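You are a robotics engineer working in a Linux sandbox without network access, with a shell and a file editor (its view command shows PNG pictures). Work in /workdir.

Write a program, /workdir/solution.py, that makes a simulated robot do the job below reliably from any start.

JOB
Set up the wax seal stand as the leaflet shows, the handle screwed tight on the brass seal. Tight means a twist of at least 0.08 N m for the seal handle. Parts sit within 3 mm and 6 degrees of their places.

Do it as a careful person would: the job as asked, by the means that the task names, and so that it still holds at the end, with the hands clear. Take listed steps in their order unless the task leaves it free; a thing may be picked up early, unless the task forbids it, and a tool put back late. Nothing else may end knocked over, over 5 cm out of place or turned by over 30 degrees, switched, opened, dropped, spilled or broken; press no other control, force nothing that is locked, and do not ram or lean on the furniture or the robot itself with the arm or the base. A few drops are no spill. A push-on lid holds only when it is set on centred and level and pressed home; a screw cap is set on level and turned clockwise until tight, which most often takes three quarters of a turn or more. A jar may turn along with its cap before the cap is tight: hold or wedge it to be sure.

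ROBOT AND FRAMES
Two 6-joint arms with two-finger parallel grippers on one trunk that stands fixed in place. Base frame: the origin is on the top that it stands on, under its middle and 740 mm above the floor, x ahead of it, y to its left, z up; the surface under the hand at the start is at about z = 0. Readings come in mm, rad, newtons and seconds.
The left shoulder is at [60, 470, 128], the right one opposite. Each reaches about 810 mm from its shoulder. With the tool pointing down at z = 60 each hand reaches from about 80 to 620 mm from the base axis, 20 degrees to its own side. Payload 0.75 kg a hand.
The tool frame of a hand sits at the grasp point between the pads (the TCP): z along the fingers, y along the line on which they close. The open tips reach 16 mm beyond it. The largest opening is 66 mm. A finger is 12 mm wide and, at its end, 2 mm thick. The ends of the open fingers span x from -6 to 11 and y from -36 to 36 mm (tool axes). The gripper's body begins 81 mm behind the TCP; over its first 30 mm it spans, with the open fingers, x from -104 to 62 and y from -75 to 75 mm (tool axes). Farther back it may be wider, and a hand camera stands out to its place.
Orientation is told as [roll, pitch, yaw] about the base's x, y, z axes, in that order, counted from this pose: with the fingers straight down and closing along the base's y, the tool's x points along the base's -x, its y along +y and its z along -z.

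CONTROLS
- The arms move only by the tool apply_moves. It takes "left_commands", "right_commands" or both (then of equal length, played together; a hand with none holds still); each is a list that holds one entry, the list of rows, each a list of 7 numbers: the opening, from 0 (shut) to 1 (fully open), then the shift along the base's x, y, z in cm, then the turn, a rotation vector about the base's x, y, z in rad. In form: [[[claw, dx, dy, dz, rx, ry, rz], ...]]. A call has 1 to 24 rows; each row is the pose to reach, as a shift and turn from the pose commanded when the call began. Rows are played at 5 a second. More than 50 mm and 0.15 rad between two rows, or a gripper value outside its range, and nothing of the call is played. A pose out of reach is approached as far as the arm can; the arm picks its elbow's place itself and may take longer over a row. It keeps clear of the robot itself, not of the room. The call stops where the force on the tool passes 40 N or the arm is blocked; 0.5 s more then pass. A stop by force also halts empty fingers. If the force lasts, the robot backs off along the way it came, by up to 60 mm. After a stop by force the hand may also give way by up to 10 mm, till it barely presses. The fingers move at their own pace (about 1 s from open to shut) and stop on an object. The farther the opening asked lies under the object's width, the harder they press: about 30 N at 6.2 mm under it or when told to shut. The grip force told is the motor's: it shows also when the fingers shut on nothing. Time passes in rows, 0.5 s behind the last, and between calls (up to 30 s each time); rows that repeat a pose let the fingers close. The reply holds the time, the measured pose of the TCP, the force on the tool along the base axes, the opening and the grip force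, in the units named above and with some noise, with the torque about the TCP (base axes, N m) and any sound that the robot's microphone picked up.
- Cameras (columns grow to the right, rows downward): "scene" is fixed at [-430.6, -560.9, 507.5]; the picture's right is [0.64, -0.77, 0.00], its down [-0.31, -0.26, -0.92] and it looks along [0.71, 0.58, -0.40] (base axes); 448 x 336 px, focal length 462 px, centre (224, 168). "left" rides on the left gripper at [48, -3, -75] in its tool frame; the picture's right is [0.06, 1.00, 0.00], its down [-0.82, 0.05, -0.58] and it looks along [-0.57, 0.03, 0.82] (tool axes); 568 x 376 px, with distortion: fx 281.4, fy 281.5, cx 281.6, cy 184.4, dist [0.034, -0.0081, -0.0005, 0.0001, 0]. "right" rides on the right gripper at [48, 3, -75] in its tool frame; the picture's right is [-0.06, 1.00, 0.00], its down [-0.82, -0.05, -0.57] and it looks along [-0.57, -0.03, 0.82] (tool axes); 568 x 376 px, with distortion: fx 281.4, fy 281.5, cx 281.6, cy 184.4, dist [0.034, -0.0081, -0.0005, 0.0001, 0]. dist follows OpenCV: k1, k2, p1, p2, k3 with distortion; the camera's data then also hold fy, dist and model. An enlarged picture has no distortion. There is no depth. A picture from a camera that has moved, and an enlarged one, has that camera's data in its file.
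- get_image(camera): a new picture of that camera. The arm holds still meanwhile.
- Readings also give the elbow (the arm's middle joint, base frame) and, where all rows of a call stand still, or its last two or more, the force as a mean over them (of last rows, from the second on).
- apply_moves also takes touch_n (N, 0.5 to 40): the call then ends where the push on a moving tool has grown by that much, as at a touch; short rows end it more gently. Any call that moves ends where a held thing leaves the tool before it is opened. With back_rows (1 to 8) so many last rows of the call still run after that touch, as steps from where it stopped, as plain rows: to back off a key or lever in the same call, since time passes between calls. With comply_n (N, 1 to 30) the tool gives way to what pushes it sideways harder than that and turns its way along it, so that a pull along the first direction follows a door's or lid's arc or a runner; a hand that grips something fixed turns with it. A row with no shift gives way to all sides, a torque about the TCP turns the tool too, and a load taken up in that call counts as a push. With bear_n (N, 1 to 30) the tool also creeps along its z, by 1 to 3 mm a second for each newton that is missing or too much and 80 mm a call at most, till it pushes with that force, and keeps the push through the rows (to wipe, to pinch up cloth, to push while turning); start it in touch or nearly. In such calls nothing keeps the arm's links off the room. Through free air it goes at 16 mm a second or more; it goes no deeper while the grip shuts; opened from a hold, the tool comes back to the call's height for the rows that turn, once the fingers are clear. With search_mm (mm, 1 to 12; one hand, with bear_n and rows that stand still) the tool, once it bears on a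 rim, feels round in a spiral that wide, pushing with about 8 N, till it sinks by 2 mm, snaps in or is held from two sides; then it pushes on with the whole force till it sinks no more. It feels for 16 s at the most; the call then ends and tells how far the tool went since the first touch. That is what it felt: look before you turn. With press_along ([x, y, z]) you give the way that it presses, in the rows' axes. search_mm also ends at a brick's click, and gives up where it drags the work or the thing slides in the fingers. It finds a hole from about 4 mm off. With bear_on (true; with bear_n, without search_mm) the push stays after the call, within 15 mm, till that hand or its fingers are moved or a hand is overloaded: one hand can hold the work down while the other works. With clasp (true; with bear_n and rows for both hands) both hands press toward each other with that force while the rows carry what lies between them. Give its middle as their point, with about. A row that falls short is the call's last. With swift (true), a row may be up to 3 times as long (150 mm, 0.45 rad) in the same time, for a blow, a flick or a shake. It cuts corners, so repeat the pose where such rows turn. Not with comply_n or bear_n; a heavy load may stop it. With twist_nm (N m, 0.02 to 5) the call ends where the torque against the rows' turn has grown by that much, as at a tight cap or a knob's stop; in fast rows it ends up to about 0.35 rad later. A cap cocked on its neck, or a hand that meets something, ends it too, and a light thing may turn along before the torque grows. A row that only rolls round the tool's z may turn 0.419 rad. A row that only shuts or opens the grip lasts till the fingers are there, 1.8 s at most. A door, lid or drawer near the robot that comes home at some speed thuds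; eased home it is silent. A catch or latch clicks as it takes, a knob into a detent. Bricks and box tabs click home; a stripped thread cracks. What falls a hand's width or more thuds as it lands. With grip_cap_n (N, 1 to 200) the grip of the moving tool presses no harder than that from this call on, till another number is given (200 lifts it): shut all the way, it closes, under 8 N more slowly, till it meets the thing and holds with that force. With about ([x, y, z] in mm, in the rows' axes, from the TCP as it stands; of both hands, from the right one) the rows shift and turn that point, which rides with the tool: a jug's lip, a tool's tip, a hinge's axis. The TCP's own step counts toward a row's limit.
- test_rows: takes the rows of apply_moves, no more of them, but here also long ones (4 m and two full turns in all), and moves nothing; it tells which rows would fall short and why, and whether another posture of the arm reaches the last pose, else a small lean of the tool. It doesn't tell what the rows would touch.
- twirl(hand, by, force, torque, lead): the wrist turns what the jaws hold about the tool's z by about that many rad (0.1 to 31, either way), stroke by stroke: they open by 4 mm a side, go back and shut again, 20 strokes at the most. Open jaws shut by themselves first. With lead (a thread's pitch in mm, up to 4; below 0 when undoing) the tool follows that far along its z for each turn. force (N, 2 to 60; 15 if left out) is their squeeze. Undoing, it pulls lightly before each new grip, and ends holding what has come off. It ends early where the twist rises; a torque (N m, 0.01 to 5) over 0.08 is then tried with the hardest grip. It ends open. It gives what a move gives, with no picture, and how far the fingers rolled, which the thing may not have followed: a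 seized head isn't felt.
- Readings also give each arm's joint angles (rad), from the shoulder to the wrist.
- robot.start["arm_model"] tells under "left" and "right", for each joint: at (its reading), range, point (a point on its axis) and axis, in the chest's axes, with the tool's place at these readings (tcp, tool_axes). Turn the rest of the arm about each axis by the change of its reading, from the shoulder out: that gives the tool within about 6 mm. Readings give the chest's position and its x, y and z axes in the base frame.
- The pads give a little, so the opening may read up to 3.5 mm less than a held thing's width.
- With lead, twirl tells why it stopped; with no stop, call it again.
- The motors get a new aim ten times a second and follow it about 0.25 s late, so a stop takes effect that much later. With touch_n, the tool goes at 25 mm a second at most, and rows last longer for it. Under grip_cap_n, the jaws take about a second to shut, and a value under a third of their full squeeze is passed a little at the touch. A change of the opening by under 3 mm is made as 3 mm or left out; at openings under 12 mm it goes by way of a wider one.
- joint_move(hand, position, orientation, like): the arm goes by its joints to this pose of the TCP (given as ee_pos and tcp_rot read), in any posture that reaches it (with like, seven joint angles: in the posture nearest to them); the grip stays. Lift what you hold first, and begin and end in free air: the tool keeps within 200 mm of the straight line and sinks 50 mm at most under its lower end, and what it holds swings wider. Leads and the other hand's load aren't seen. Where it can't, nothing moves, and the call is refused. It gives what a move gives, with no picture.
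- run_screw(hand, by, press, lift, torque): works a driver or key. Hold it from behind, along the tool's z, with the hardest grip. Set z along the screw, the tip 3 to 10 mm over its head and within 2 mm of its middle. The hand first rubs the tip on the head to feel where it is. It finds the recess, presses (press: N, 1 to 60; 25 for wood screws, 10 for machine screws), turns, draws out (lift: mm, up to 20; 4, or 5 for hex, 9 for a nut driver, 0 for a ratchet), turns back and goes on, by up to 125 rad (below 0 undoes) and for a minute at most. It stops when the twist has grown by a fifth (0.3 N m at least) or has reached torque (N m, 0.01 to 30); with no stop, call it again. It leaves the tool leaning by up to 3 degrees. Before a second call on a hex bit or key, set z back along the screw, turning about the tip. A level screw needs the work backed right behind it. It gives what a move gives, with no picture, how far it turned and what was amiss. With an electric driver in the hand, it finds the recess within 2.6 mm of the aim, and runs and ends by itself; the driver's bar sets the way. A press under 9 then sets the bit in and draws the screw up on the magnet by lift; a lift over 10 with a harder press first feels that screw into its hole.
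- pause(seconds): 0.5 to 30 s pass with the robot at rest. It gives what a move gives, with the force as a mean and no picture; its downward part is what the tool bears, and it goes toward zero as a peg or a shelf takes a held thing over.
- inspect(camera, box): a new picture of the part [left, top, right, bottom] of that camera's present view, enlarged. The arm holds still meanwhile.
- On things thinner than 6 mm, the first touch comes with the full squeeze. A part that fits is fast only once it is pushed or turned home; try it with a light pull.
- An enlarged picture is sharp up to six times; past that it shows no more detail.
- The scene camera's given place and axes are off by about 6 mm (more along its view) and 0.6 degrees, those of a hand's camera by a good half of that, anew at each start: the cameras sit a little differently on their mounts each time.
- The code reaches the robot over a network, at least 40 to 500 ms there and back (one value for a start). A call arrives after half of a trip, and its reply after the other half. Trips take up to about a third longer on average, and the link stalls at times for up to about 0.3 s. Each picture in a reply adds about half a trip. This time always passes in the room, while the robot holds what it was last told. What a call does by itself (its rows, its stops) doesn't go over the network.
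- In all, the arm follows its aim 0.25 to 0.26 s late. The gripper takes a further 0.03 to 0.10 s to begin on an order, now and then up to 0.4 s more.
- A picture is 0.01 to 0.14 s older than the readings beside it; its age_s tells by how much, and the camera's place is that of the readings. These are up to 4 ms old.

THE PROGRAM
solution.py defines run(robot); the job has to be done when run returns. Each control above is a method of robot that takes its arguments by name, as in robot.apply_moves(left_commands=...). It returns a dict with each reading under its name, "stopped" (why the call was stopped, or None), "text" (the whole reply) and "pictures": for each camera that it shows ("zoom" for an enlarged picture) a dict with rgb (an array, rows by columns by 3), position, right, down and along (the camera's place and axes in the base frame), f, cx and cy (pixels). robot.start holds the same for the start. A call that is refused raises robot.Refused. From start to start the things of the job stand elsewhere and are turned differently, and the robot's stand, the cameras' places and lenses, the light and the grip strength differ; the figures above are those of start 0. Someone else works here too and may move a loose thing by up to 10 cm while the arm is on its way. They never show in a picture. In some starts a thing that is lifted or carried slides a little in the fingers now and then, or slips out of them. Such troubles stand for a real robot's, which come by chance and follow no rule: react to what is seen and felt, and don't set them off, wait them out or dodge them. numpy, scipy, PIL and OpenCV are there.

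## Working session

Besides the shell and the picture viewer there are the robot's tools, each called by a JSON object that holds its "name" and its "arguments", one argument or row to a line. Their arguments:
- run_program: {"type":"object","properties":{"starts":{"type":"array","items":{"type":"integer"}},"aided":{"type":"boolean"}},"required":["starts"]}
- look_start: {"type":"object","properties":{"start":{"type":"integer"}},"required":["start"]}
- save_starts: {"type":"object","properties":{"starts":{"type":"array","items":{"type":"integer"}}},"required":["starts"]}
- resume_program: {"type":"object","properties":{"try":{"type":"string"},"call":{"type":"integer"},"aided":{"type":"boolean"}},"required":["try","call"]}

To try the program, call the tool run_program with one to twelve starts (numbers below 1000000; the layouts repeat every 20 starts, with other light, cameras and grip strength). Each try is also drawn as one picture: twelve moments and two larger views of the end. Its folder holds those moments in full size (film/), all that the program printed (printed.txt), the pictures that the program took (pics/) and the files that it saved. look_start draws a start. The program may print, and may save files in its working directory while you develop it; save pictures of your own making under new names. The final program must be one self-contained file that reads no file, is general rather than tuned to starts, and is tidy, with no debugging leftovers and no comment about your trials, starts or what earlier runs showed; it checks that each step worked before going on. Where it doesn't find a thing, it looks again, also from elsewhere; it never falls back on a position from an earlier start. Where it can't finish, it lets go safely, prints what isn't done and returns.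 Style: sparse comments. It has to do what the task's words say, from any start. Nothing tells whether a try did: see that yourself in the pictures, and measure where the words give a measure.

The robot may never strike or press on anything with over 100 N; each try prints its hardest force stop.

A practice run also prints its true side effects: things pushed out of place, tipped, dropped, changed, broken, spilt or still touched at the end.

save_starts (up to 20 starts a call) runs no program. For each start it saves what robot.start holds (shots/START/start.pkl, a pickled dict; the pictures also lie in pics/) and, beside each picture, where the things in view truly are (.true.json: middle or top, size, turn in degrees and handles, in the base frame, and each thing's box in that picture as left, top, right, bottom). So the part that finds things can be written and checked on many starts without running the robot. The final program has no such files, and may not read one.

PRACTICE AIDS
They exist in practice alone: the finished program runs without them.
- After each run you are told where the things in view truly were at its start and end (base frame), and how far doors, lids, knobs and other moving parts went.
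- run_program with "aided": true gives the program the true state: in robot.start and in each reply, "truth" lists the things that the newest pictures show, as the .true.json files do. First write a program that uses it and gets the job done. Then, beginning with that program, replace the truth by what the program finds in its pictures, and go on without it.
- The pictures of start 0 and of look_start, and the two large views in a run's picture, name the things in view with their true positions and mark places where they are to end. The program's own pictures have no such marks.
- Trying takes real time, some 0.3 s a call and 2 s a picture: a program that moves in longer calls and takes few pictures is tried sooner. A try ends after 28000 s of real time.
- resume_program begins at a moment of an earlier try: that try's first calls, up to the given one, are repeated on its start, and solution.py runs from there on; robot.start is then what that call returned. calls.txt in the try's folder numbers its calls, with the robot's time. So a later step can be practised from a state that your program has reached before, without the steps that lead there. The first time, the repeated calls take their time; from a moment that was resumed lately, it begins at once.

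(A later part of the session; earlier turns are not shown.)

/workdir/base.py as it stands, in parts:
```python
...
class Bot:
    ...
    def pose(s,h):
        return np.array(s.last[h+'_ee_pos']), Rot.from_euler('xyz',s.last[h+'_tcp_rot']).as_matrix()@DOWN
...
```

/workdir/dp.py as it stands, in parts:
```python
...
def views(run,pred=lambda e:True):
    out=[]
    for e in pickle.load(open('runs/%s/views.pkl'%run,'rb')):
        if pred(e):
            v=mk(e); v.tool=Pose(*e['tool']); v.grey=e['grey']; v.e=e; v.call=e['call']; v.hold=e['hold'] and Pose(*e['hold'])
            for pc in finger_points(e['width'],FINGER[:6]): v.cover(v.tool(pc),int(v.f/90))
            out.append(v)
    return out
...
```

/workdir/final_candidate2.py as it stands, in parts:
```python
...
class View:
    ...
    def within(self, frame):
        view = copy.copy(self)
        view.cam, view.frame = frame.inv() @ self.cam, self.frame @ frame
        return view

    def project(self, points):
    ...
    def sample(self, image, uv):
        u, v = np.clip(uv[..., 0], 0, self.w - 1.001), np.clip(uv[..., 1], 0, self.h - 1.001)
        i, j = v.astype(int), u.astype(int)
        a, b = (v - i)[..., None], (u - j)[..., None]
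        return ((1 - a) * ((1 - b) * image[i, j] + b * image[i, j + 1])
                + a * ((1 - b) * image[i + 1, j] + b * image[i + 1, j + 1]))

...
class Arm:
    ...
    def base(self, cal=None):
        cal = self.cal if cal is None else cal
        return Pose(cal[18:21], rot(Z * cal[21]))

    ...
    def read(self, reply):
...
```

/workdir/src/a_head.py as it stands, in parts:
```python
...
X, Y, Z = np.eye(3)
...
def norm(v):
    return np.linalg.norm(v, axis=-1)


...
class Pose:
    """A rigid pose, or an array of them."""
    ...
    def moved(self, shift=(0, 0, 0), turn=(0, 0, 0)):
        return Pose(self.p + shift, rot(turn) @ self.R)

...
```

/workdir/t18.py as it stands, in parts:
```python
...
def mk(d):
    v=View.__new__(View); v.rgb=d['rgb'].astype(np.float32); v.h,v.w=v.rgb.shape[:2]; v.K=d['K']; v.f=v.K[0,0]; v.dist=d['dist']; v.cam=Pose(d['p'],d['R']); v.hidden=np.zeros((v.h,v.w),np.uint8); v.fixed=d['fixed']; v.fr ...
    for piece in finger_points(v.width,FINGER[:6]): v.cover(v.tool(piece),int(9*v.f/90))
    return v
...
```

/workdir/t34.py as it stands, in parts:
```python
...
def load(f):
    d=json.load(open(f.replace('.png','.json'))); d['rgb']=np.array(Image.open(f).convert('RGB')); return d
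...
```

View /workdir/m.png

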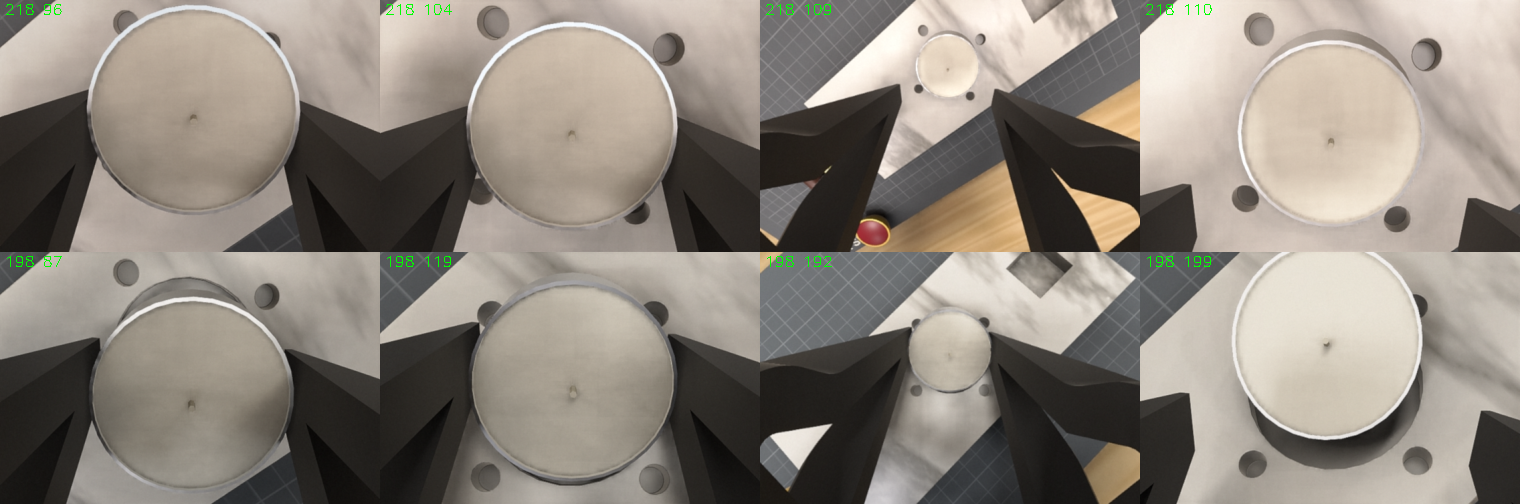

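```bash
cd /workdir && cat > t42.py <<'E'
from t18 import *
import re
def wick(view, pose):
    top = pose(Z[None] * 16)
    scale, shade = view.f / norm(view.cam.p - top[0]), np.log(view.rgb.mean(2) + 10)
    dots = cv2.GaussianBlur(shade, (0, 0), 1.2 * scale) - cv2.GaussianBlur(shade, (0, 0), 0.5 * scale)
    cells = np.mgrid[-9:9.1:0.1, -9:9.1:0.1, 16:17].reshape(3, -1).T
    cells = cells[norm(cells[:, :2]) < 9]
    s = view.sample(dots[..., None], view.project(pose(cells)))[:, 0]
    k = s.argmax()
    return cells[k], s[k], s[norm(cells - cells[k]) > 3].max()
if __name__=='__main__':
  data=[]
  for r in sorted(glob.glob('runs/03[5-9]_*/views.pkl')+glob.glob('runs/055_*/views.pkl')+glob.glob('runs/06*/views.pkl')):
    V=pickle.load(open(r,'rb')); log=open(r[:-9]+'log.txt',errors='ignore').read()
    G={int(m[1]):(bool(m[2]),np.array(m[3].split(),float),float(m[4])) for m in re.finditer(r'(\d+)\s+gripped -> tea light(\*?) \[(.*?)\] ([\d.]+)',log)}
    seq=[(V[i-1],d,G[d['call']]) for i,d in enumerate(V) if d['call'] in G and d['held']=='tea light']
    if seq: data.append((r[5:-10],seq))
  pickle.dump(data,open('t42.pkl','wb'))
  small=[]; base=[]
  for r,seq in data:
    prev=None; out=[]
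    for a,d,(first,step,share) in seq:
        v=mk(d); w=v.within(v.tool); hold=Pose(*d['hold']); new=hold.moved(step[:3],step[3:]/57)
        if first: ref=new
        c,s,s2=wick(w,ref)
        if first: base.append(np.r_[c[:2],s,s2])
        else:
            mv=norm(c-prev); small.append((mv,s,s2))
            if mv>.45 or norm(step[:3])>1.2 or norm(step[3:5])>3: out.append('%d: wick %s fit %s %.0f %.2f'%(d['call'],(c-prev)[:2].round(1),step[[0,2]].round(1),step[4],share))
        prev=c
    if out: print(r,' | '.join(out))
  print(len(data),np.percentile(small,[1,50,90,95],axis=0).T,np.percentile(base,[0,5,50,95,100],axis=0).T)
E
python3 t42.py | sed 's/  */ /g; s/\[ /[/g'
```

```text
036_start127 53: wick [0. 0.7] fit [1.8 -2.1] 3 0.59
036_start133 58: wick [0.4 0.7] fit [-0.3 0.1] 1 0.53
036_start138 119: wick [0. -0.1] fit [0.4 -1. ] 0 0.71
037_start141 54: wick [-0.1 0. ] fit [-0.3 2.1] 0 0.63
037_start148 56: wick [-0.4 -1. ] fit [0.9 0.3] 0 0.47
037_start149 70: wick [-1.6 -0.4] fit [-1.3 -0.3] -1 0.54
037_start150 49: wick [2.9 2. ] fit [-4.2 0.2] -17 0.65 | 53: wick [-0.5 0. ] fit [-0.1 0. ] -0 0.66 | 75: wick [-0.2 -0.2] fit [1.2 0.3] 19 0.71
037_start151 52: wick [0.6 -0.2] fit [0.1 -0. ] 0 0.61
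038_start155 74: wick [0. 0.1] fit [-0.5 1.4] -2 0.56
038_start160 64: wick [1.7 0. ] fit [-1.9 2.3] -20 0.61
038_start162 90: wick [0.4 0.7] fit [0.1 0. ] 2 0.62
038_start163 49: wick [3.9 -1.5] fit [2.4 2. ] -2 0.64 | 73: wick [4.4 -1.5] fit [4.8 1.3] 2 0.63
039_start168 71: wick [0.5 0.5] fit [0.6 -0.1] 4 0.61 | 86: wick [0. 0.] fit [0.6 10.7] 10 0.67
039_start170 57: wick [-1.1 -2. ] fit [-2.1 0.7] -1 0.68
039_start173 54: wick [0. 0.1] fit [-0.2 2.1] 1 0.60
039_start176 48: wick [0.3 -0.4] fit [0.1 -0. ] -1 0.75
055_start307 51: wick [0.3 0.7] fit [1.6 -1.9] 2 0.56
055_start419 50: wick [0. -0.5] fit [-0. 0.1] 0 0.53
055_start444 69: wick [-0.1 0.6] fit [0.1 0.1] -1 0.60
055_start459 54: wick [-0.9 -0.1] fit [0. 0.] 0 0.54
055_start473 51: wick [-0.7 0. ] fit [-0.4 -0.1] 0 0.68 | 55: wick [0.1 -0.1] fit [-0.1 1.6] 3 0.61
061_start191 51: wick [-5.4 1.9] fit [-2. -1.9] -6 0.55 | 75: wick [1.6 -0.7] fit [-8.9 5.1] -20 0.52 | 81: wick [-0.3 0.2] fit [0.9 0.1] 9 0.63
061_start192 48: wick [0.7 -0.1] fit [0. -0.] 0 0.59
061_start401 94: wick [1.7 0.6] fit [0.8 1.8] 2 0.60 | 129: wick [-0.5 -0.3] fit [0.1 0. ] 1 0.60
064_start193 51: wick [2.2 1. ] fit [0.7 2.6] 2 0.70 | 74: wick [-0.6 -0.1] fit [0.4 0.1] 2 0.51
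064_start207 52: wick [0.1 -0.1] fit [1.1 -1. ] 1 0.59
064_start508 75: wick [0.4 0.5] fit [0.5 -0. ] 3 0.55
065_start198 87: wick [-2.8 -0.4] fit [-7.6 -3. ] -25 0.54 | 193: wick [0. 0.1] fit [-1.4 -0.2] -4 0.68
065_start218 96: wick [3.4 0.1] fit [3. 1.7] 2 0.52
065_start238 131: wick [2.9 -0.3] fit [1.2 0.5] -2 0.46
89 [[0. 0.1 0.41 0.73]
 [0.09 0.15 0.22 0.25]
 [0.01 0.02 0.04 0.05]] [[-0.7 -0.6 0.1 1.04 1.2 ]
 [-0.7 -0.54 0. 0.6 0.8 ]
 [0.05 0.07 0.13 0.23 0.33]
 [0.01 0.01 0.02 0.05 0.05]]
```

```bash
cd /workdir && ls src && wc -l src/*.py && cat mk.sh && cat src/a_head.py src/b_view.py
```

```text
a_head.py
b_view.py
c_arm.py
d_parts.py
dev_collect.py
dev_fric.py
dev_geo.py
dev_ins.py
dev_land.py
dev_last.py
dev_mount.py
dev_roll.py
dev_self.py
dev_slip.py
dev_snap.py
dev_topple.py
dev_twist.py
e_room.py
f_job.py
z_log.py
   111 src/a_head.py
   232 src/b_view.py
   292 src/c_arm.py
   401 src/d_parts.py
    64 src/dev_collect.py
    24 src/dev_fric.py
    40 src/dev_geo.py
    41 src/dev_ins.py
    39 src/dev_land.py
    15 src/dev_last.py
    15 src/dev_mount.py
    21 src/dev_roll.py
    25 src/dev_self.py
    23 src/dev_slip.py
     3 src/dev_snap.py
    21 src/dev_topple.py
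    49 src/dev_twist.py
   108 src/e_room.py
   670 src/f_job.py
   117 src/z_log.py
  2311 total
#!/bin/sh
cd /workdir; cat src/a_head.py src/b_view.py src/c_arm.py src/d_parts.py src/e_room.py src/f_job.py "$@" > solution.py; python3 -c "import solution" 
"""Sets up the wax seal stand: tea light, stove, spoon, brass seal, screwed-on handle.

All geometry is in mm in the stand's frame: the origin lies on the table under the round
pocket and y points to the spoon's fork. The hand cameras find their true pose from the
mat's grid, and these fixes calibrate the arms as the job goes on.
"""
import copy
from contextlib import suppress
from functools import cached_property, reduce
from itertools import product

import cv2
import numpy as np
from scipy.optimize import least_squares
from scipy.spatial.transform import Rotation

X, Y, Z = np.eye(3)
DEG = np.pi / 180
DOWN = np.diag([-1.0, 1.0, -1.0])

MAT_Z = 8.0
MAT_MID = np.array([20.0, 0.0])
MAT_HALF = np.array([120.0, 260.0])
BOLD_LINES = np.array([4, 1])
STAND_Z = 30.0
POCKET_Z = 23.0
STAND_HALF = np.array([40.0, 96.0])


class Trouble(Exception):
    """A step did not work."""


class Blocked(Trouble):
    """A move was not begun, as it is out of reach or something is in its way."""


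class Lost(Trouble):
    """A thing is nowhere to be seen, or out of reach."""


class Unseen(Trouble):
    """The camera does not show how a part lies in the fingers."""


def check(stopped):
    if stopped:
        raise Trouble("a move was stopped: %s" % stopped)


def best_fit(fits):
    """The pair of pose and score with the highest score."""
    return max(fits, key=lambda fit: fit[1])


def norm(v):
    return np.linalg.norm(v, axis=-1)


def unit(v):
    return v / np.maximum(norm(v), 1e-9)[..., None]


def rot(v):
    v = np.array(v, float)
    return Rotation.from_rotvec(v.reshape(-1, 3)).as_matrix().reshape(v.shape + (3,))


def rotvec(R):
    return Rotation.from_matrix(R.reshape(-1, 3, 3).copy()).as_rotvec().reshape(R.shape[:-1])


def angle(a, b):
    return np.arccos(np.clip((unit(a) * unit(b)).sum(-1), -1, 1))


def facing(yaw, lean=0.0):
    """Tool axes with the camera looking toward yaw; lean tips its view toward the vertical."""
    return rot(Z * yaw) @ rot(Y * lean) @ DOWN


class Pose:
    """A rigid pose, or an array of them."""

    def __init__(self, p=(0, 0, 0), R=np.eye(3)):
        self.p, self.R = np.array(p, float), np.array(R, float)

    def __matmul__(self, other):
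        return Pose(self.p + (self.R @ other.p[..., None])[..., 0], self.R @ other.R)

    def __getitem__(self, i):
        return Pose(self.p[i], self.R[i])

    def __call__(self, points):
        return points @ np.swapaxes(self.R, -1, -2) + self.p[..., None, :]

    def inv(self):
        Rt = np.swapaxes(self.R, -1, -2)
        return Pose(-(Rt @ self.p[..., None])[..., 0], Rt)

    def moved(self, shift=(0, 0, 0), turn=(0, 0, 0)):
        return Pose(self.p + shift, rot(turn) @ self.R)

    def to(self, other):
        """Shift and rotation vector that lead to the other pose."""
        turn = rotvec(other.R @ np.swapaxes(self.R, -1, -2))
        return np.concatenate([other.p - self.p, turn], -1)

    @staticmethod
    def stack(poses):
        return Pose([a.p for a in poses], [a.R for a in poses])


GREY, PALE, WOOD, GOLD, COPPER, BROWN, WAX, DARK = range(8)
# Each colour as a line in the plane of log(red / green) and log(green / blue).
HUES = np.array([[[-0.04, -0.04], [0.06, 0.06]],
                 [[0.00, 0.02], [0.08, 0.13]],
                 [[0.14, 0.27], [0.26, 0.45]],
                 [[0.02, 0.50], [0.36, 1.05]],
                 [[0.45, 0.42], [0.80, 0.78]],
                 [[0.22, 0.06], [0.58, 0.23]],
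                 [[0.60, 0.01], [1.40, -0.22]]], np.float32)


class View:
    """One picture with its camera. `hidden` marks what the fingers cover."""

    def __init__(self, pic):
        self.picture, self.rgb = pic, np.asarray(pic["rgb"], np.float32)
        self.h, self.w = self.rgb.shape[:2]
        self.f = pic["f"]
        self.K = np.array([[self.f, 0, pic["cx"] - 0.5], [0, pic.get("fy", self.f), pic["cy"] - 0.5], [0, 0, 1]])
        self.dist = np.array(pic.get("dist", np.zeros(5)), float)
        u, _, vt = np.linalg.svd(np.array([pic["right"], pic["down"], pic["along"]]).T)
        self.cam = Pose(pic["position"], u @ vt)
        self.hidden = np.zeros((self.h, self.w), np.uint8)
        self.fixed, self.frame = False, Pose()
        self.grey = np.ones(3)

    @cached_property
    def colours(self):
        """How far each pixel belongs to each of the HUES."""
        soft = cv2.GaussianBlur(self.rgb, (0, 0), 0.8)
        log = np.log((soft + 4) / self.grey).astype(np.float32)
        hue = -np.diff(log)
        # An overexposed channel does not show the cast, and must not come out too cold.
        cast = np.maximum(-np.diff(np.log(self.grey)), 0) * (soft[..., :2] > 245)
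        hue += np.clip(np.maximum(hue[..., 1:], 0) * [0.5, 0] + [0, 0.03] - hue, 0, cast)
        near = []
        for a, b in HUES:
            t = np.clip((hue - a) @ (b - a) / ((b - a) @ (b - a)), 0, 1)
            near.append(1 / (1 + (norm(hue - a - t[..., None] * (b - a)) / 0.05) ** 4))
        near = np.stack(near, -1)
        bright = np.clip((log.mean(2) - np.log(np.percentile(self.rgb, 97))) / 0.15 + 3.3, 0, 1)
        near[..., PALE] *= bright
        near[..., GREY] *= 1 - bright
        near /= near.sum(-1, keepdims=True) + 0.003
        near[..., GOLD] = np.maximum(near[..., GOLD], 0.4 * (self.rgb[..., :2].min(2) > 246))
        dark = np.clip((50 - self.rgb.max(2)) / 20 + 0.5, 0, 1)[..., None]
        return np.concatenate([near * (1 - 0.5 * dark), dark], -1).astype(np.float32)

    @cached_property
    def tones(self):
        """The picture with its contrasts evened out, for finding edges."""
        root = np.sqrt(cv2.GaussianBlur(self.rgb, (0, 0), 0.7) + 8)
        return 2 * root - root.mean(2, keepdims=True)

    def within(self, frame):
        view = copy.copy(self)
        view.cam, view.frame = frame.inv() @ self.cam, self.frame @ frame
        return view

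    def project(self, points):
        c = (points - self.cam.p) @ self.cam.R
        depth = np.maximum(c[..., 2], 1.0)
        x, y = c[..., 0] / depth, c[..., 1] / depth
        k1, k2, p1, p2 = self.dist[:4]
        r2 = np.minimum(x * x + y * y, 3)
        g = 1 + k1 * r2 + k2 * r2 * r2
        u = x * g + 2 * p1 * x * y + p2 * (r2 + 2 * x * x)
        v = y * g + 2 * p2 * x * y + p1 * (r2 + 2 * y * y)
        return np.stack([u, v], -1) * np.diag(self.K)[:2] + self.K[:2, 2]

    def rays(self, uv):
        xy = cv2.undistortPoints(np.array(uv, float).reshape(-1, 1, 2), self.K, self.dist)
        return np.c_[xy.reshape(-1, 2), np.ones(len(xy))]

    def on_level(self, uv, z):
        d = self.rays(uv) @ self.cam.R.T
        return self.cam.p + d * ((z - self.cam.p[2]) / np.minimum(d[:, 2], -1e-3))[:, None]

    def pick(self, image, uv):
        u = np.clip(uv[..., 0] + 0.5, 0, self.w - 1).astype(int)
        return image[np.clip(uv[..., 1] + 0.5, 0, self.h - 1).astype(int), u]

    def sample(self, image, uv):
        u, v = np.clip(uv[..., 0], 0, self.w - 1.001), np.clip(uv[..., 1], 0, self.h - 1.001)
        i, j = v.astype(int), u.astype(int)
        a, b = (v - i)[..., None], (u - j)[..., None]
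        return ((1 - a) * ((1 - b) * image[i, j] + b * image[i, j + 1])
                + a * ((1 - b) * image[i + 1, j] + b * image[i + 1, j + 1]))

    def shows(self, uv):
        inside = (uv > 2).all(-1) & (uv < [self.w - 3, self.h - 3]).all(-1)
        return inside & (self.pick(self.hidden, uv) == 0)

    def cover(self, points, margin):
        hull = cv2.convexHull(np.clip(self.project(points), -5000, 5000).astype(np.int32))
        cv2.fillConvexPoly(self.hidden, hull, 1)
        cv2.polylines(self.hidden, [hull], True, 1, 2 * margin + 1)


def grid_lines(view, anywhere):
    """Pixels on thin bright lines of a grey ground: place, direction across, strength."""
    g = cv2.GaussianBlur(np.log(view.rgb.mean(2) + 12), (0, 0), 1.3)
    gy, gx = np.gradient(g)
    gxy, gxx = np.gradient(gx)
    gyy = np.gradient(gy)[0]
    spread = np.hypot((gxx - gyy) / 2, gxy)
    peak = spread - (gxx + gyy) / 2
    a = np.arctan2(-2 * gxy, gyy - gxx) / 2
    off = (gx * np.cos(a) + gy * np.sin(a)) / np.maximum(peak, 1e-9)
    calm = cv2.dilate(np.hypot(gx, gy), np.ones((7, 7), np.uint8)) < 0.09
    soft = cv2.GaussianBlur(view.rgb, (0, 0), 1.5) / view.grey
    grey = (np.ptp(soft, axis=2) < 0.36 * soft.max(2)) & (soft.mean(2) > 25)
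    line = (np.abs(off) < 0.6) & (peak > 0.0015) & (np.abs(2 * spread - peak) < 0.45 * peak)
    v, u = np.nonzero(line & calm & grey)
    if len(u) == 0:
        return np.zeros((0, 2)), np.zeros((0, 2)), np.zeros(0)
    across = np.c_[np.cos(a[v, u]), np.sin(a[v, u])]
    uv = np.c_[u, v] + across * off[v, u, None]
    ground = view.on_level(uv, MAT_Z)
    ray = ground - view.cam.p
    keep = view.shows(uv) & (-10 * view.f * ray[:, 2] > 6.5 * norm(ray) ** 2)
    if anywhere:
        keep &= soft[v, u, 0] < 1.22 * soft[v, u, 2]
    else:
        keep &= (np.abs(ground[:, :2] - MAT_MID) < MAT_HALF - 8).all(1)
        for level in (ground, view.on_level(uv, STAND_Z)):
            keep &= (np.abs(level[:, :2]) > STAND_HALF + 1).any(1)
    return uv[keep], across[keep], peak[v, u][keep]


def fit_grid(rays, planes, weight, cam, turn_sd, height_span):
    """Camera pose, up to whole cells, that lays the line pixels on the 10 mm grid."""
    R = cam.R
    for tol in (0.15, 0.1, 0.07, 0.05, 0.05):
        n = planes @ R.T
        crossing = (np.abs(n[:, 1]) > np.abs(n[:, 0])).astype(int)
        along = np.eye(3)[1 - crossing]
        miss, J = (n * along).sum(1), np.cross(n, along)
        w = weight / (1 + (miss / tol) ** 2) ** 2 / 0.15 ** 2
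        pull = (J.T * w) @ miss + rotvec(R @ cam.R.T) / turn_sd ** 2
        R = rot(-np.linalg.solve((J.T * w) @ J + np.eye(3) / turn_sd ** 2, pull)) @ R
    weight = weight * (np.abs(miss) < 0.15)
    rows, height = np.arange(len(rays)), cam.p[2] - MAT_Z
    d = rays @ R.T
    slope = d[:, :2] / -d[:, 2:]
    far = norm(slope - np.median(slope, 0)) * height
    heights = height + np.arange(-height_span, height_span + 0.1, 0.5)
    wave = np.exp(0.2j * np.pi * heights[:, None] * slope[rows, crossing]) * weight / (1 + (far / 70) ** 2)
    wave = np.stack([wave[:, crossing == k].sum(1) for k in (0, 1)], 1)
    best = np.argmax(np.abs(wave).sum(1))
    p = np.r_[-np.angle(wave[best]) / (0.2 * np.pi), heights[best] + MAT_Z]
    p[:2] += 10 * np.round((cam.p[:2] - p[:2]) / 10)
    for reach, tol in ((50, 2), (70, 1.5), (100, 1.2), (150, 1), (300, 0.7), (300, 0.5), (300, 0.4)):
        d = rays @ R.T
        d *= ((MAT_Z - p[2]) / d[:, 2])[:, None]
        at = (p + d)[rows, crossing]
        miss = (at + 5) % 10 - 5
        g = np.eye(3)[crossing] - np.outer(d[rows, crossing] / d[:, 2], Z)
        J = np.c_[g, np.cross(d, g)]
        w = weight / (1 + (miss / tol) ** 2) ** 2 / (1 + (far / reach) ** 4) / norm(g) ** 2
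        info = (J.T * w) @ J + np.diag([0.01] * 3 + [1000] * 3)
        step = np.linalg.solve(info, -(J.T * w) @ miss)
        p, R = p + step[:3], rot(step[3:]) @ R
    good = (np.abs(miss) < 0.6) & (weight > 0)
    share = min((weight * good)[crossing == k].sum() / (weight[crossing == k].sum() + 12) for k in (0, 1))
    return share, Pose(p, R), np.linalg.inv(info) * 0.5, good, crossing, np.round(at / 10).astype(int)


def fix_on_mat(view, rough, anywhere=False):
    """True camera pose and its covariance from the mat's grid, or None."""
    uv, across, strength = grid_lines(view, anywhere)
    if len(uv) < 150:
        return None
    rays = view.rays(uv)
    planes = unit(np.cross(rays, view.rays(uv + across[:, ::-1] * [1, -1])))
    weight = np.minimum(strength / np.percentile(strength, 80), 1)
    tries = [np.zeros(3)] + ([0.04 * X, -0.04 * X, 0.04 * Y, -0.04 * Y] if rough else [])
    turn_sd, span = (0.04, 25) if rough else (0.004, 5)
    fits = [fit_grid(rays, planes, weight, view.cam.moved(turn=t), turn_sd, span) for t in tries]
    share, cam, cov, good, crossing, number = max(fits, key=lambda fit: fit[0])
    if share < 0.6:
        return None
    if rough:
        for k in (0, 1):
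            sets = [strength[good & (crossing == k) & (number % 5 == j)] for j in range(5)]
            bold = np.array([s.sum() / (len(s) + 3) for s in sets])
            if bold.max() < 1.2 * np.sort(bold)[-2]:
                return None
            cam.p[k] += 10 * (BOLD_LINES[k] - bold.argmax())
            cam.p[k] += 50 * np.round((view.cam.p[k] - cam.p[k]) / 50)
    elif norm(cam.p - view.cam.p) > 4 or norm(view.cam.to(cam)[3:]) > 1.5 * DEG:
        return None
    return cam, cov


def cast_of(greys):
    return np.median(greys / greys.mean(1, keepdims=True), 0) * [1.015, 1, 0.985]


def first_cast(view):
    """The colour cast of the picture, taking its least warm parts for grey."""
    rgb = cv2.GaussianBlur(view.rgb, (0, 0), 2)[view.hidden == 0] + 4
    rgb = rgb[rgb.max(1) <= max(240, np.percentile(rgb.max(1), 20))]
    return cast_of(rgb[np.argsort(rgb[:, 0] / rgb[:, 2])[:len(rgb) // 4]])


def mat_cast(view):
    """The colour cast of the picture, from the grey of the mat."""
    cells = np.mgrid[-90:131:8, -250:251:8].reshape(2, -1).T
    cells = cells[(np.abs(cells) > STAND_HALF + 20).any(1)]
    uv = view.project(np.c_[cells, np.full(len(cells), MAT_Z)])
    rgb = view.pick(view.rgb, uv[view.shows(uv)]) + 4
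    rgb = rgb[np.ptp(np.log(rgb / view.grey), axis=1) < 0.3]
    return cast_of(rgb) if len(rgb) > 40 else view.grey


def stand_offset(view):
    """Where the stand's origin lies, in whole 50 mm squares, in a view that is fixed on the grid only."""
    cells = np.mgrid[-125:170:10, -295:300:10].reshape(2, -1).T
    kind = (np.abs(cells - MAT_MID) < MAT_HALF).all(1) * 1 + (np.abs(cells) < STAND_HALF).all(1)
    offsets = np.mgrid[0:551:50, -350:351:50, 0:1].reshape(3, -1).T
    uv = view.project(np.c_[cells, np.array([0, MAT_Z, STAND_Z])[kind]] + offsets[:, None])
    soft = cv2.GaussianBlur(view.rgb, (0, 0), 2)
    log = np.log(soft / np.median(view.pick(soft, grid_lines(view, True)[0]), 0) + 0.02)
    clipped = soft[..., 0] > 245
    warm = log[..., 0] - log[..., 2] > np.where(clipped, 0.12, 0.28)
    seen = np.where(warm, 0, np.where(clipped | (log.mean(2) > 0.35), 2, 1))
    score = (np.where(view.pick(seen, uv) == kind, 1, -1) * view.shows(uv) * np.where(kind == 2, 3, 1)).sum(1)
    second, best = np.argsort(score)[-2:]
    return offsets[best] if score[best] > max(score[second] + 40, 250) else None
```

```bash
cd /workdir && cat src/c_arm.py
```

```text
JOINTS = [0, 1, 3, 4, 5, 6]
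# Joint offsets, sag of the joints, camera mount (shift, turn), base (shift, yaw).
CAL_MEAN = np.r_[np.zeros(6), np.array([0, 0, 0.3, -0.8, -0.7, 0]) * DEG, np.zeros(10)]
CAL_SD = np.r_[np.array([1.5, 1, 1, 3, 2, 3, 0.01, 0.4, 0.8, 0.7, 0.5, 0.01]) * DEG,
               [3.5] * 3, [0.4 * DEG] * 3, 15, 15, 0.5, 1.5 * DEG]
PLAY = np.array([0.18, 0.9, 0.4, 0.2, 0.3, 0.2]) * DEG
# The elbow's reading when the arm is stretched out.
STRAIGHT = 0.19
FULL_OPENING = 66.0
# Cuts through a finger: z, x from, x to, y from, y to (y counted from the pad's face).
FINGER = np.array([[16, -1.6, 8.4, 0, 1.5], [8, -2.9, 10, 0, 5], [0, -4.3, 11.6, 0, 8.6], [-12, -6.3, 13.9, 0, 14],
                   [-25, -9, 17, 0, 20], [-42, -13, 21, 0, 28], [-60, -18, 28, 0, 28]])
# The gripper's body as balls: x, y, z, radius.
BODY = np.array([[-6, y, -95, 36] for y in (-58, -29, 0, 29, 58)]
                + [[50, 0, -86, 20], [-92, 0, -120, 42], [-55, 0, -125, 28], [0, 0, -150, 50], [0, 0, -200, 50]], float)


def finger_points(width, cuts=FINGER):
    one = np.array([[x, y, c[0]] for c in cuts for x in (c[1], (c[1] + c[2]) / 2, c[2]) for y in c[3:]])
    return [(one + Y * width / 2) * [1, side, 1] for side in (1, -1)]


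class Arm:
    """One arm: calibrated kinematics, its camera, and moves that allow for joint friction."""

    def __init__(self, robot, side):
        self.robot, self.side = robot, side
        self.sign = 1 if side == "left" else -1
        start = robot.start
        model = start["arm_model"][side]
        chest = Pose(start["chest position"], np.array(start["chest axes"]).T)
        self.q_ref = np.array(model["at"])[JOINTS]
        self.points = chest(np.array(model["point"])[JOINTS])
        self.axes = unit(np.array(model["axis"])[JOINTS]) @ chest.R.T
        self.limits = np.array(model["range"])[JOINTS]
        self.tool_ref = chest @ Pose(model["tcp"], rot(rotvec(np.array(model["tool_axes"]).T)))
        self.cal, self.cal_mean, self.cal_sd = CAL_MEAN.copy(), CAL_MEAN.copy(), CAL_SD.copy()
        self.fixes, self.grey = [], np.ones(3)
        self.lag, self.play = np.zeros(6), PLAY.copy()
        self.opening, self.spindle = FULL_OPENING, -Z
        self.read(start)
        self.mount = self.chain(self.q)[0].inv() @ View(start["pictures"][side]).cam

    def chain(self, q):
        """Uncalibrated tool pose with the joints' axes and places, in the base frame."""
        turns = rot(self.axes * (q - self.q_ref)[..., None])
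        frame = Pose(np.zeros(q.shape[:-1] + (3,)), np.broadcast_to(np.eye(3), q.shape[:-1] + (3, 3)))
        axes, points = [], []
        for j, at in enumerate(self.points):
            axes.append(frame.R @ self.axes[j])
            points.append(frame.R @ at + frame.p)
            frame = frame @ Pose(at - turns[..., j, :, :] @ at, turns[..., j, :, :])
        return frame @ self.tool_ref, np.stack(axes, -2), np.stack(points, -2)

    def joints_for(self, pose, q, steps=25):
        for _ in range(steps):
            tool, axes, points = self.chain(q)
            miss = tool.to(pose) * [1, 1, 1, 200, 200, 200]
            if np.abs(miss).max() < 0.005:
                break
            Jt = np.concatenate([np.cross(axes, tool.p[..., None, :] - points), 200 * axes], -1)
            step = np.linalg.solve(Jt @ np.swapaxes(Jt, -1, -2) + 20 * np.eye(6), Jt @ miss[..., None])[..., 0]
            q = q + step / np.maximum(np.abs(step).max(-1, keepdims=True) / 0.6, 1)
        return q, norm(miss) < 0.5

    def errors(self, q, cal):
        tool, axes, points = self.chain(q)
        hand, forearm = (tool.p + points[..., 4, :]) / 2, (points[..., 2, :] + points[..., 4, :]) / 2
        mass = np.stack([forearm] * 2 + [hand] * 4, -2)
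        return cal[:6] + cal[6:12] * (axes * np.cross(mass - points, -Z)).sum(-1) / 300

    def base(self, cal=None):
        cal = self.cal if cal is None else cal
        return Pose(cal[18:21], rot(Z * cal[21]))

    def camera_mount(self, cal=None):
        cal = self.cal if cal is None else cal
        return Pose(cal[12:15], rot(cal[15:18])) @ self.mount

    def tool(self, q=None, cal=None):
        """True pose of the TCP."""
        q, cal = self.q if q is None else q, self.cal if cal is None else cal
        return self.base(cal) @ self.chain(q + self.errors(q, cal))[0]

    def solve(self, pose, near=None):
        """Joint readings that give the true pose, and whether the arm can take them."""
        pose = self.base().inv() @ pose
        if near is None:
            wrist = pose.p - 200 * pose.R[..., 2] - self.points[0]
            q = np.zeros(pose.p.shape[:-1] + (6,)) + [0, 0.4, 1.3, 0, 1.4, 0]
            q[..., 0] = np.arctan2(wrist[..., 1], wrist[..., 0]) * self.axes[0, 2]
            tool, axes, _ = self.chain(q)
            q[..., 5] = (tool.to(pose)[..., 3:] * axes[..., 5, :]).sum(-1)
        else:
            q = np.zeros(pose.p.shape[:-1] + (6,)) + near
        q, ok = self.joints_for(pose, q)
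        q = q - self.errors(q - self.cal[:6], self.cal)
        low, high = self.limits[:, 0] + 0.07, self.limits[:, 1] - 0.07
        low[2:5], high[3] = (0.5, -2, 0.2), 2
        if near is None:
            q[..., 5] = (q[..., 5] + np.pi) % (2 * np.pi) - np.pi
        else:
            low, high = np.minimum(low, near - 0.04), np.maximum(high, near + 0.04)
        return q, ok & ((q > low) & (q < high)).all(-1)

    def parked(self):
        """Joint readings that keep the hand high and on its own side."""
        return self.solve(self.base() @ Pose([320, self.sign * 400, 230], facing(-0.3 * self.sign)))[0]

    def calibrate(self):
        qs = np.array([fix[0] for fix in self.fixes])
        cams = Pose.stack([fix[1] for fix in self.fixes])
        white = []
        for age, (_, _, cov) in enumerate(self.fixes[::-1]):
            slack = np.array([0.3] * 3 + [0.07 * DEG] * 3) * (0.3, 0.6, 1, 1.5)[min(age, 3)]
            white.insert(0, np.linalg.cholesky(np.linalg.inv(cov + np.diag(slack ** 2))).T)
        white = np.array(white)

        def misfit(x):
            cal = self.cal_mean + x * self.cal_sd
            miss = (white @ cams.to(self.tool(qs, cal) @ self.camera_mount(cal))[..., None])[..., 0]
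            return np.r_[(miss / (1 + (norm(miss) / 6) ** 2)[:, None] ** 0.25).ravel(), x]

        x = least_squares(misfit, (self.cal - self.cal_mean) / self.cal_sd, max_nfev=10).x
        self.cal = self.cal_mean + x * self.cal_sd

    def look(self, box=None):
        if box is None:
            view = View(self.robot.get_image(camera=self.side)["pictures"][self.side])
        else:
            view = View(self.robot.inspect(camera=self.side, box=box)["pictures"]["zoom"])
        view.q, view.width, view.grey = self.q, self.width, self.grey
        self.place_view(view)
        return view

    def place_view(self, view):
        view.tool = self.tool(view.q)
        view.cam = view.tool @ self.camera_mount()
        view.hidden[:] = 0
        margin = 9 if self.cal_sd[12] > 1 else 1
        for piece in finger_points(view.width, FINGER[:6]):
            view.cover(view.tool(piece), int(margin * view.f / 90))

    def fix(self, view):
        """Calibrates the arm with the view, if that shows enough of the mat."""
        fix = fix_on_mat(view, False) if len(self.fixes) > 2 else None
        fix = fix or fix_on_mat(view, True)
        if fix and len(self.fixes) > 2 and norm(fix[0].p - view.cam.p) > 12:
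            fix = None
        if fix:
            self.fixes = self.fixes[-39:] + [(view.q, *fix)]
            self.calibrate()
            self.place_view(view)
            view.fixed = True
            view.grey = self.grey = 0.6 * self.grey + 0.4 * mat_cast(view)
        return view

    def find_fingers(self, views):
        """Corrects the camera's place on the hand by where the open fingertips show."""
        brightest = np.max([view.rgb for view in views], axis=0)
        view = View({**views[0].picture, "rgb": brightest * 80 / np.percentile(brightest.max(2), 70)})
        view.cam = self.camera_mount()
        tips, share = FINGERTIPS.fit([view], Pose(), [5, 5, 5, 0.001, 0.001, 0.001], 6, 0.5)
        if share > 0.4:
            self.cal[12:15] = self.cal_mean[12:15] = self.cal[12:15] - tips.p
            self.cal_sd[12:15] = 0.15
            self.calibrate()
        return share > 0.4

    def zoom(self, view, points):
        """An enlarged picture of these points, from where the view was taken."""
        uv, size = view.project(points), np.array([view.w, view.h])
        half = size * np.clip((np.ptp(uv, axis=0) / size).max() / 2 + 0.04, 0.09, 0.5)
        middle = np.clip((uv.min(0) + uv.max(0)) / 2, half, size - half)
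        return self.look([int(edge) for edge in np.r_[middle - half, middle + half]])

    def read(self, reply):
        side = self.side
        axes = Rotation.from_euler("xyz", reply[side + "_tcp_rot"]).as_matrix() @ DOWN
        rough = np.array(reply[side + "_joint angles"])[JOINTS]
        self.q = self.joints_for(Pose(reply[side + "_ee_pos"], axes), rough)[0]
        self.width = reply[side + "_grip_width"]
        self.force, self.twist = np.array(reply[side + "_ft_force"]), reply[side + "_torque"][2]
        self.reply = reply

    def send(self, start, poses, **options):
        rows = [[self.opening / FULL_OPENING, *(step[:3] / 10), *step[3:]] for step in map(start.to, poses)]
        rows = [[float(value) for value in row] for row in rows]
        self.read(self.robot.apply_moves(**{self.side + "_commands": [rows]}, **options))
        self.spindle = rot(rows[-1][4:]) @ self.spindle
        return self.reply["stopped"]

    def anchor(self, q):
        """Commands a known posture, so that `spindle` is the very axis about which only the wrist turns."""
        pose = self.chain(q)[0].moved(8 * Z)
        angles = Rotation.from_matrix(pose.R @ DOWN).as_euler("xyz")
        self.read(self.robot.joint_move(hand=self.side, position=pose.p.tolist(), orientation=angles.tolist(),
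                                        like=np.insert(q, 2, 0).tolist()))
        self.spindle, self.lag = pose.R[:, 2], np.zeros(6)
        return self.reply["stopped"]

    def roll(self, turn, step=0.25, **options):
        """Turns the wrist alone; seen from above, a positive turn is clockwise."""
        turns = np.linspace(0, turn, int(abs(turn) / step) + 2)[1:]
        self.lag[5] = np.sign(turn) * self.play[5]
        return self.send(Pose(), [Pose(R=rot(self.spindle * a)) for a in [*turns, turn, turn]], **options)

    def bear_down(self):
        """Lets the joints tend downward, short of moving, so that a shaken hand does not creep up."""
        step = self.solve(self.tool().moved(-Z), self.q)[0] - self.q
        lag = 0.7 * self.play * np.clip(3 * step / np.abs(step).max(), -1, 1)
        lag[5] = self.lag[5]
        poses = self.chain(self.q + np.array([self.lag, lag]))[0]
        self.lag = lag
        return self.send(poses[0], [poses[1]] * 2)

    def bears_twist(self, least):
        """Whether the wrist keeps up at least this torque, taken over several readings."""
        twists = [self.twist]
        while len(twists) < 4 and np.mean(twists) > least:
            self.read(self.robot.pause(seconds=0.5))
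            twists.append(self.twist)
        return np.mean(twists) > least

    def follow(self, path, pace=30.0, **options):
        """Runs through joint waypoints, leading each joint by its play. Returns why it stopped."""
        q0, lag0 = self.q.copy(), self.lag.copy()
        aims, lag, last = [q0 + lag0], lag0, q0
        for q in path:
            lag = np.clip(lag + 10 * (q - last), -self.play, self.play)
            probes = self.chain(np.linspace(aims[-1], q + lag, 9))[0]
            steps = 8 * probes[:-1].to(probes[1:])
            turn = max(norm(steps[:, 3:]).max(), np.abs(q + lag - aims[-1]).max())
            count = int(max(norm(steps[:, :3]).max() / pace, turn / 0.13)) + 1
            aims += list(np.linspace(aims[-1], q + lag, count + 1)[1:])
            last = q
        poses = self.chain(np.array(aims + [aims[-1]]))[0]
        stopped = None
        for i in range(0, len(aims), 24):
            stopped = self.send(poses[i], [poses[k] for k in range(i + 1, min(i + 24, len(aims)) + 1)], **options)
            if stopped:
                self.lag = np.zeros(6)
                return stopped
        if self.q[2] < STRAIGHT + 0.1 < path[-1][2] - 0.2:
            # The elbow has snapped over, and rows do not bring it back.
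            return self.anchor(path[-1])
        went = self.q - q0
        behind = aims[-1] - self.q
        sliding = (np.abs(went) > 0.4 * DEG) & (went * lag > 0)
        turned = sliding & (lag * lag0 < -0.9 * self.play ** 2)
        if len(aims) < 4 and np.abs(went).max() < 6 * DEG and not options:
            seen = np.clip(np.abs(behind - lag0) / 2, 0.5 * PLAY, 2 * PLAY)
            self.play = np.where(turned, 0.6 * self.play + 0.4 * seen, self.play)
        self.lag = np.where(sliding, np.sign(lag) * self.play, np.clip(behind, -self.play, self.play))
        return None

    def straight(self, pose, pace=20.0, **options):
        here = self.tool()
        step = here.to(pose)
        count = int(max(norm(step[:3]) / 20, norm(step[3:]) / 0.12)) + 1
        path, q = [], self.q
        for k in range(1, count + 1):
            q, _ = self.solve(here.moved(step[:3] * k / count, step[3:] * k / count), q)
            path.append(q)
        if norm(self.tool(q).to(pose)[:3]) > 3:
            raise Blocked("a pose is out of reach")
        return self.follow(path, pace, **options)

    def give_way(self, shift):
        """Shifts the tool, unless that is out of reach."""
        with suppress(Blocked):
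            check(self.straight(self.tool().moved(shift), 8))

    def settle(self, pose, tolerance, tries=4):
        """Corrects the tool's place until it lies within the tolerances along x, y and z."""
        for _ in range(tries):
            before = self.tool().p
            miss = pose.p - before
            if (np.abs(miss) < tolerance).all():
                break
            check(self.straight(pose))
            if miss[2] < -1.5 and self.tool().p[2] - before[2] > miss[2] / 4 and self.force[2] > 16:
                self.straight(self.tool().moved(-2 * miss))
                raise Trouble("the fingers met something")
        if norm(pose.p - self.tool().p) > 5:
            raise Trouble("the %s hand fell short" % self.side)

    def grip(self, opening, **options):
        self.opening = float(np.clip(opening, 0, FULL_OPENING))
        return self.send(Pose(), [Pose()] * 2, **options)
```

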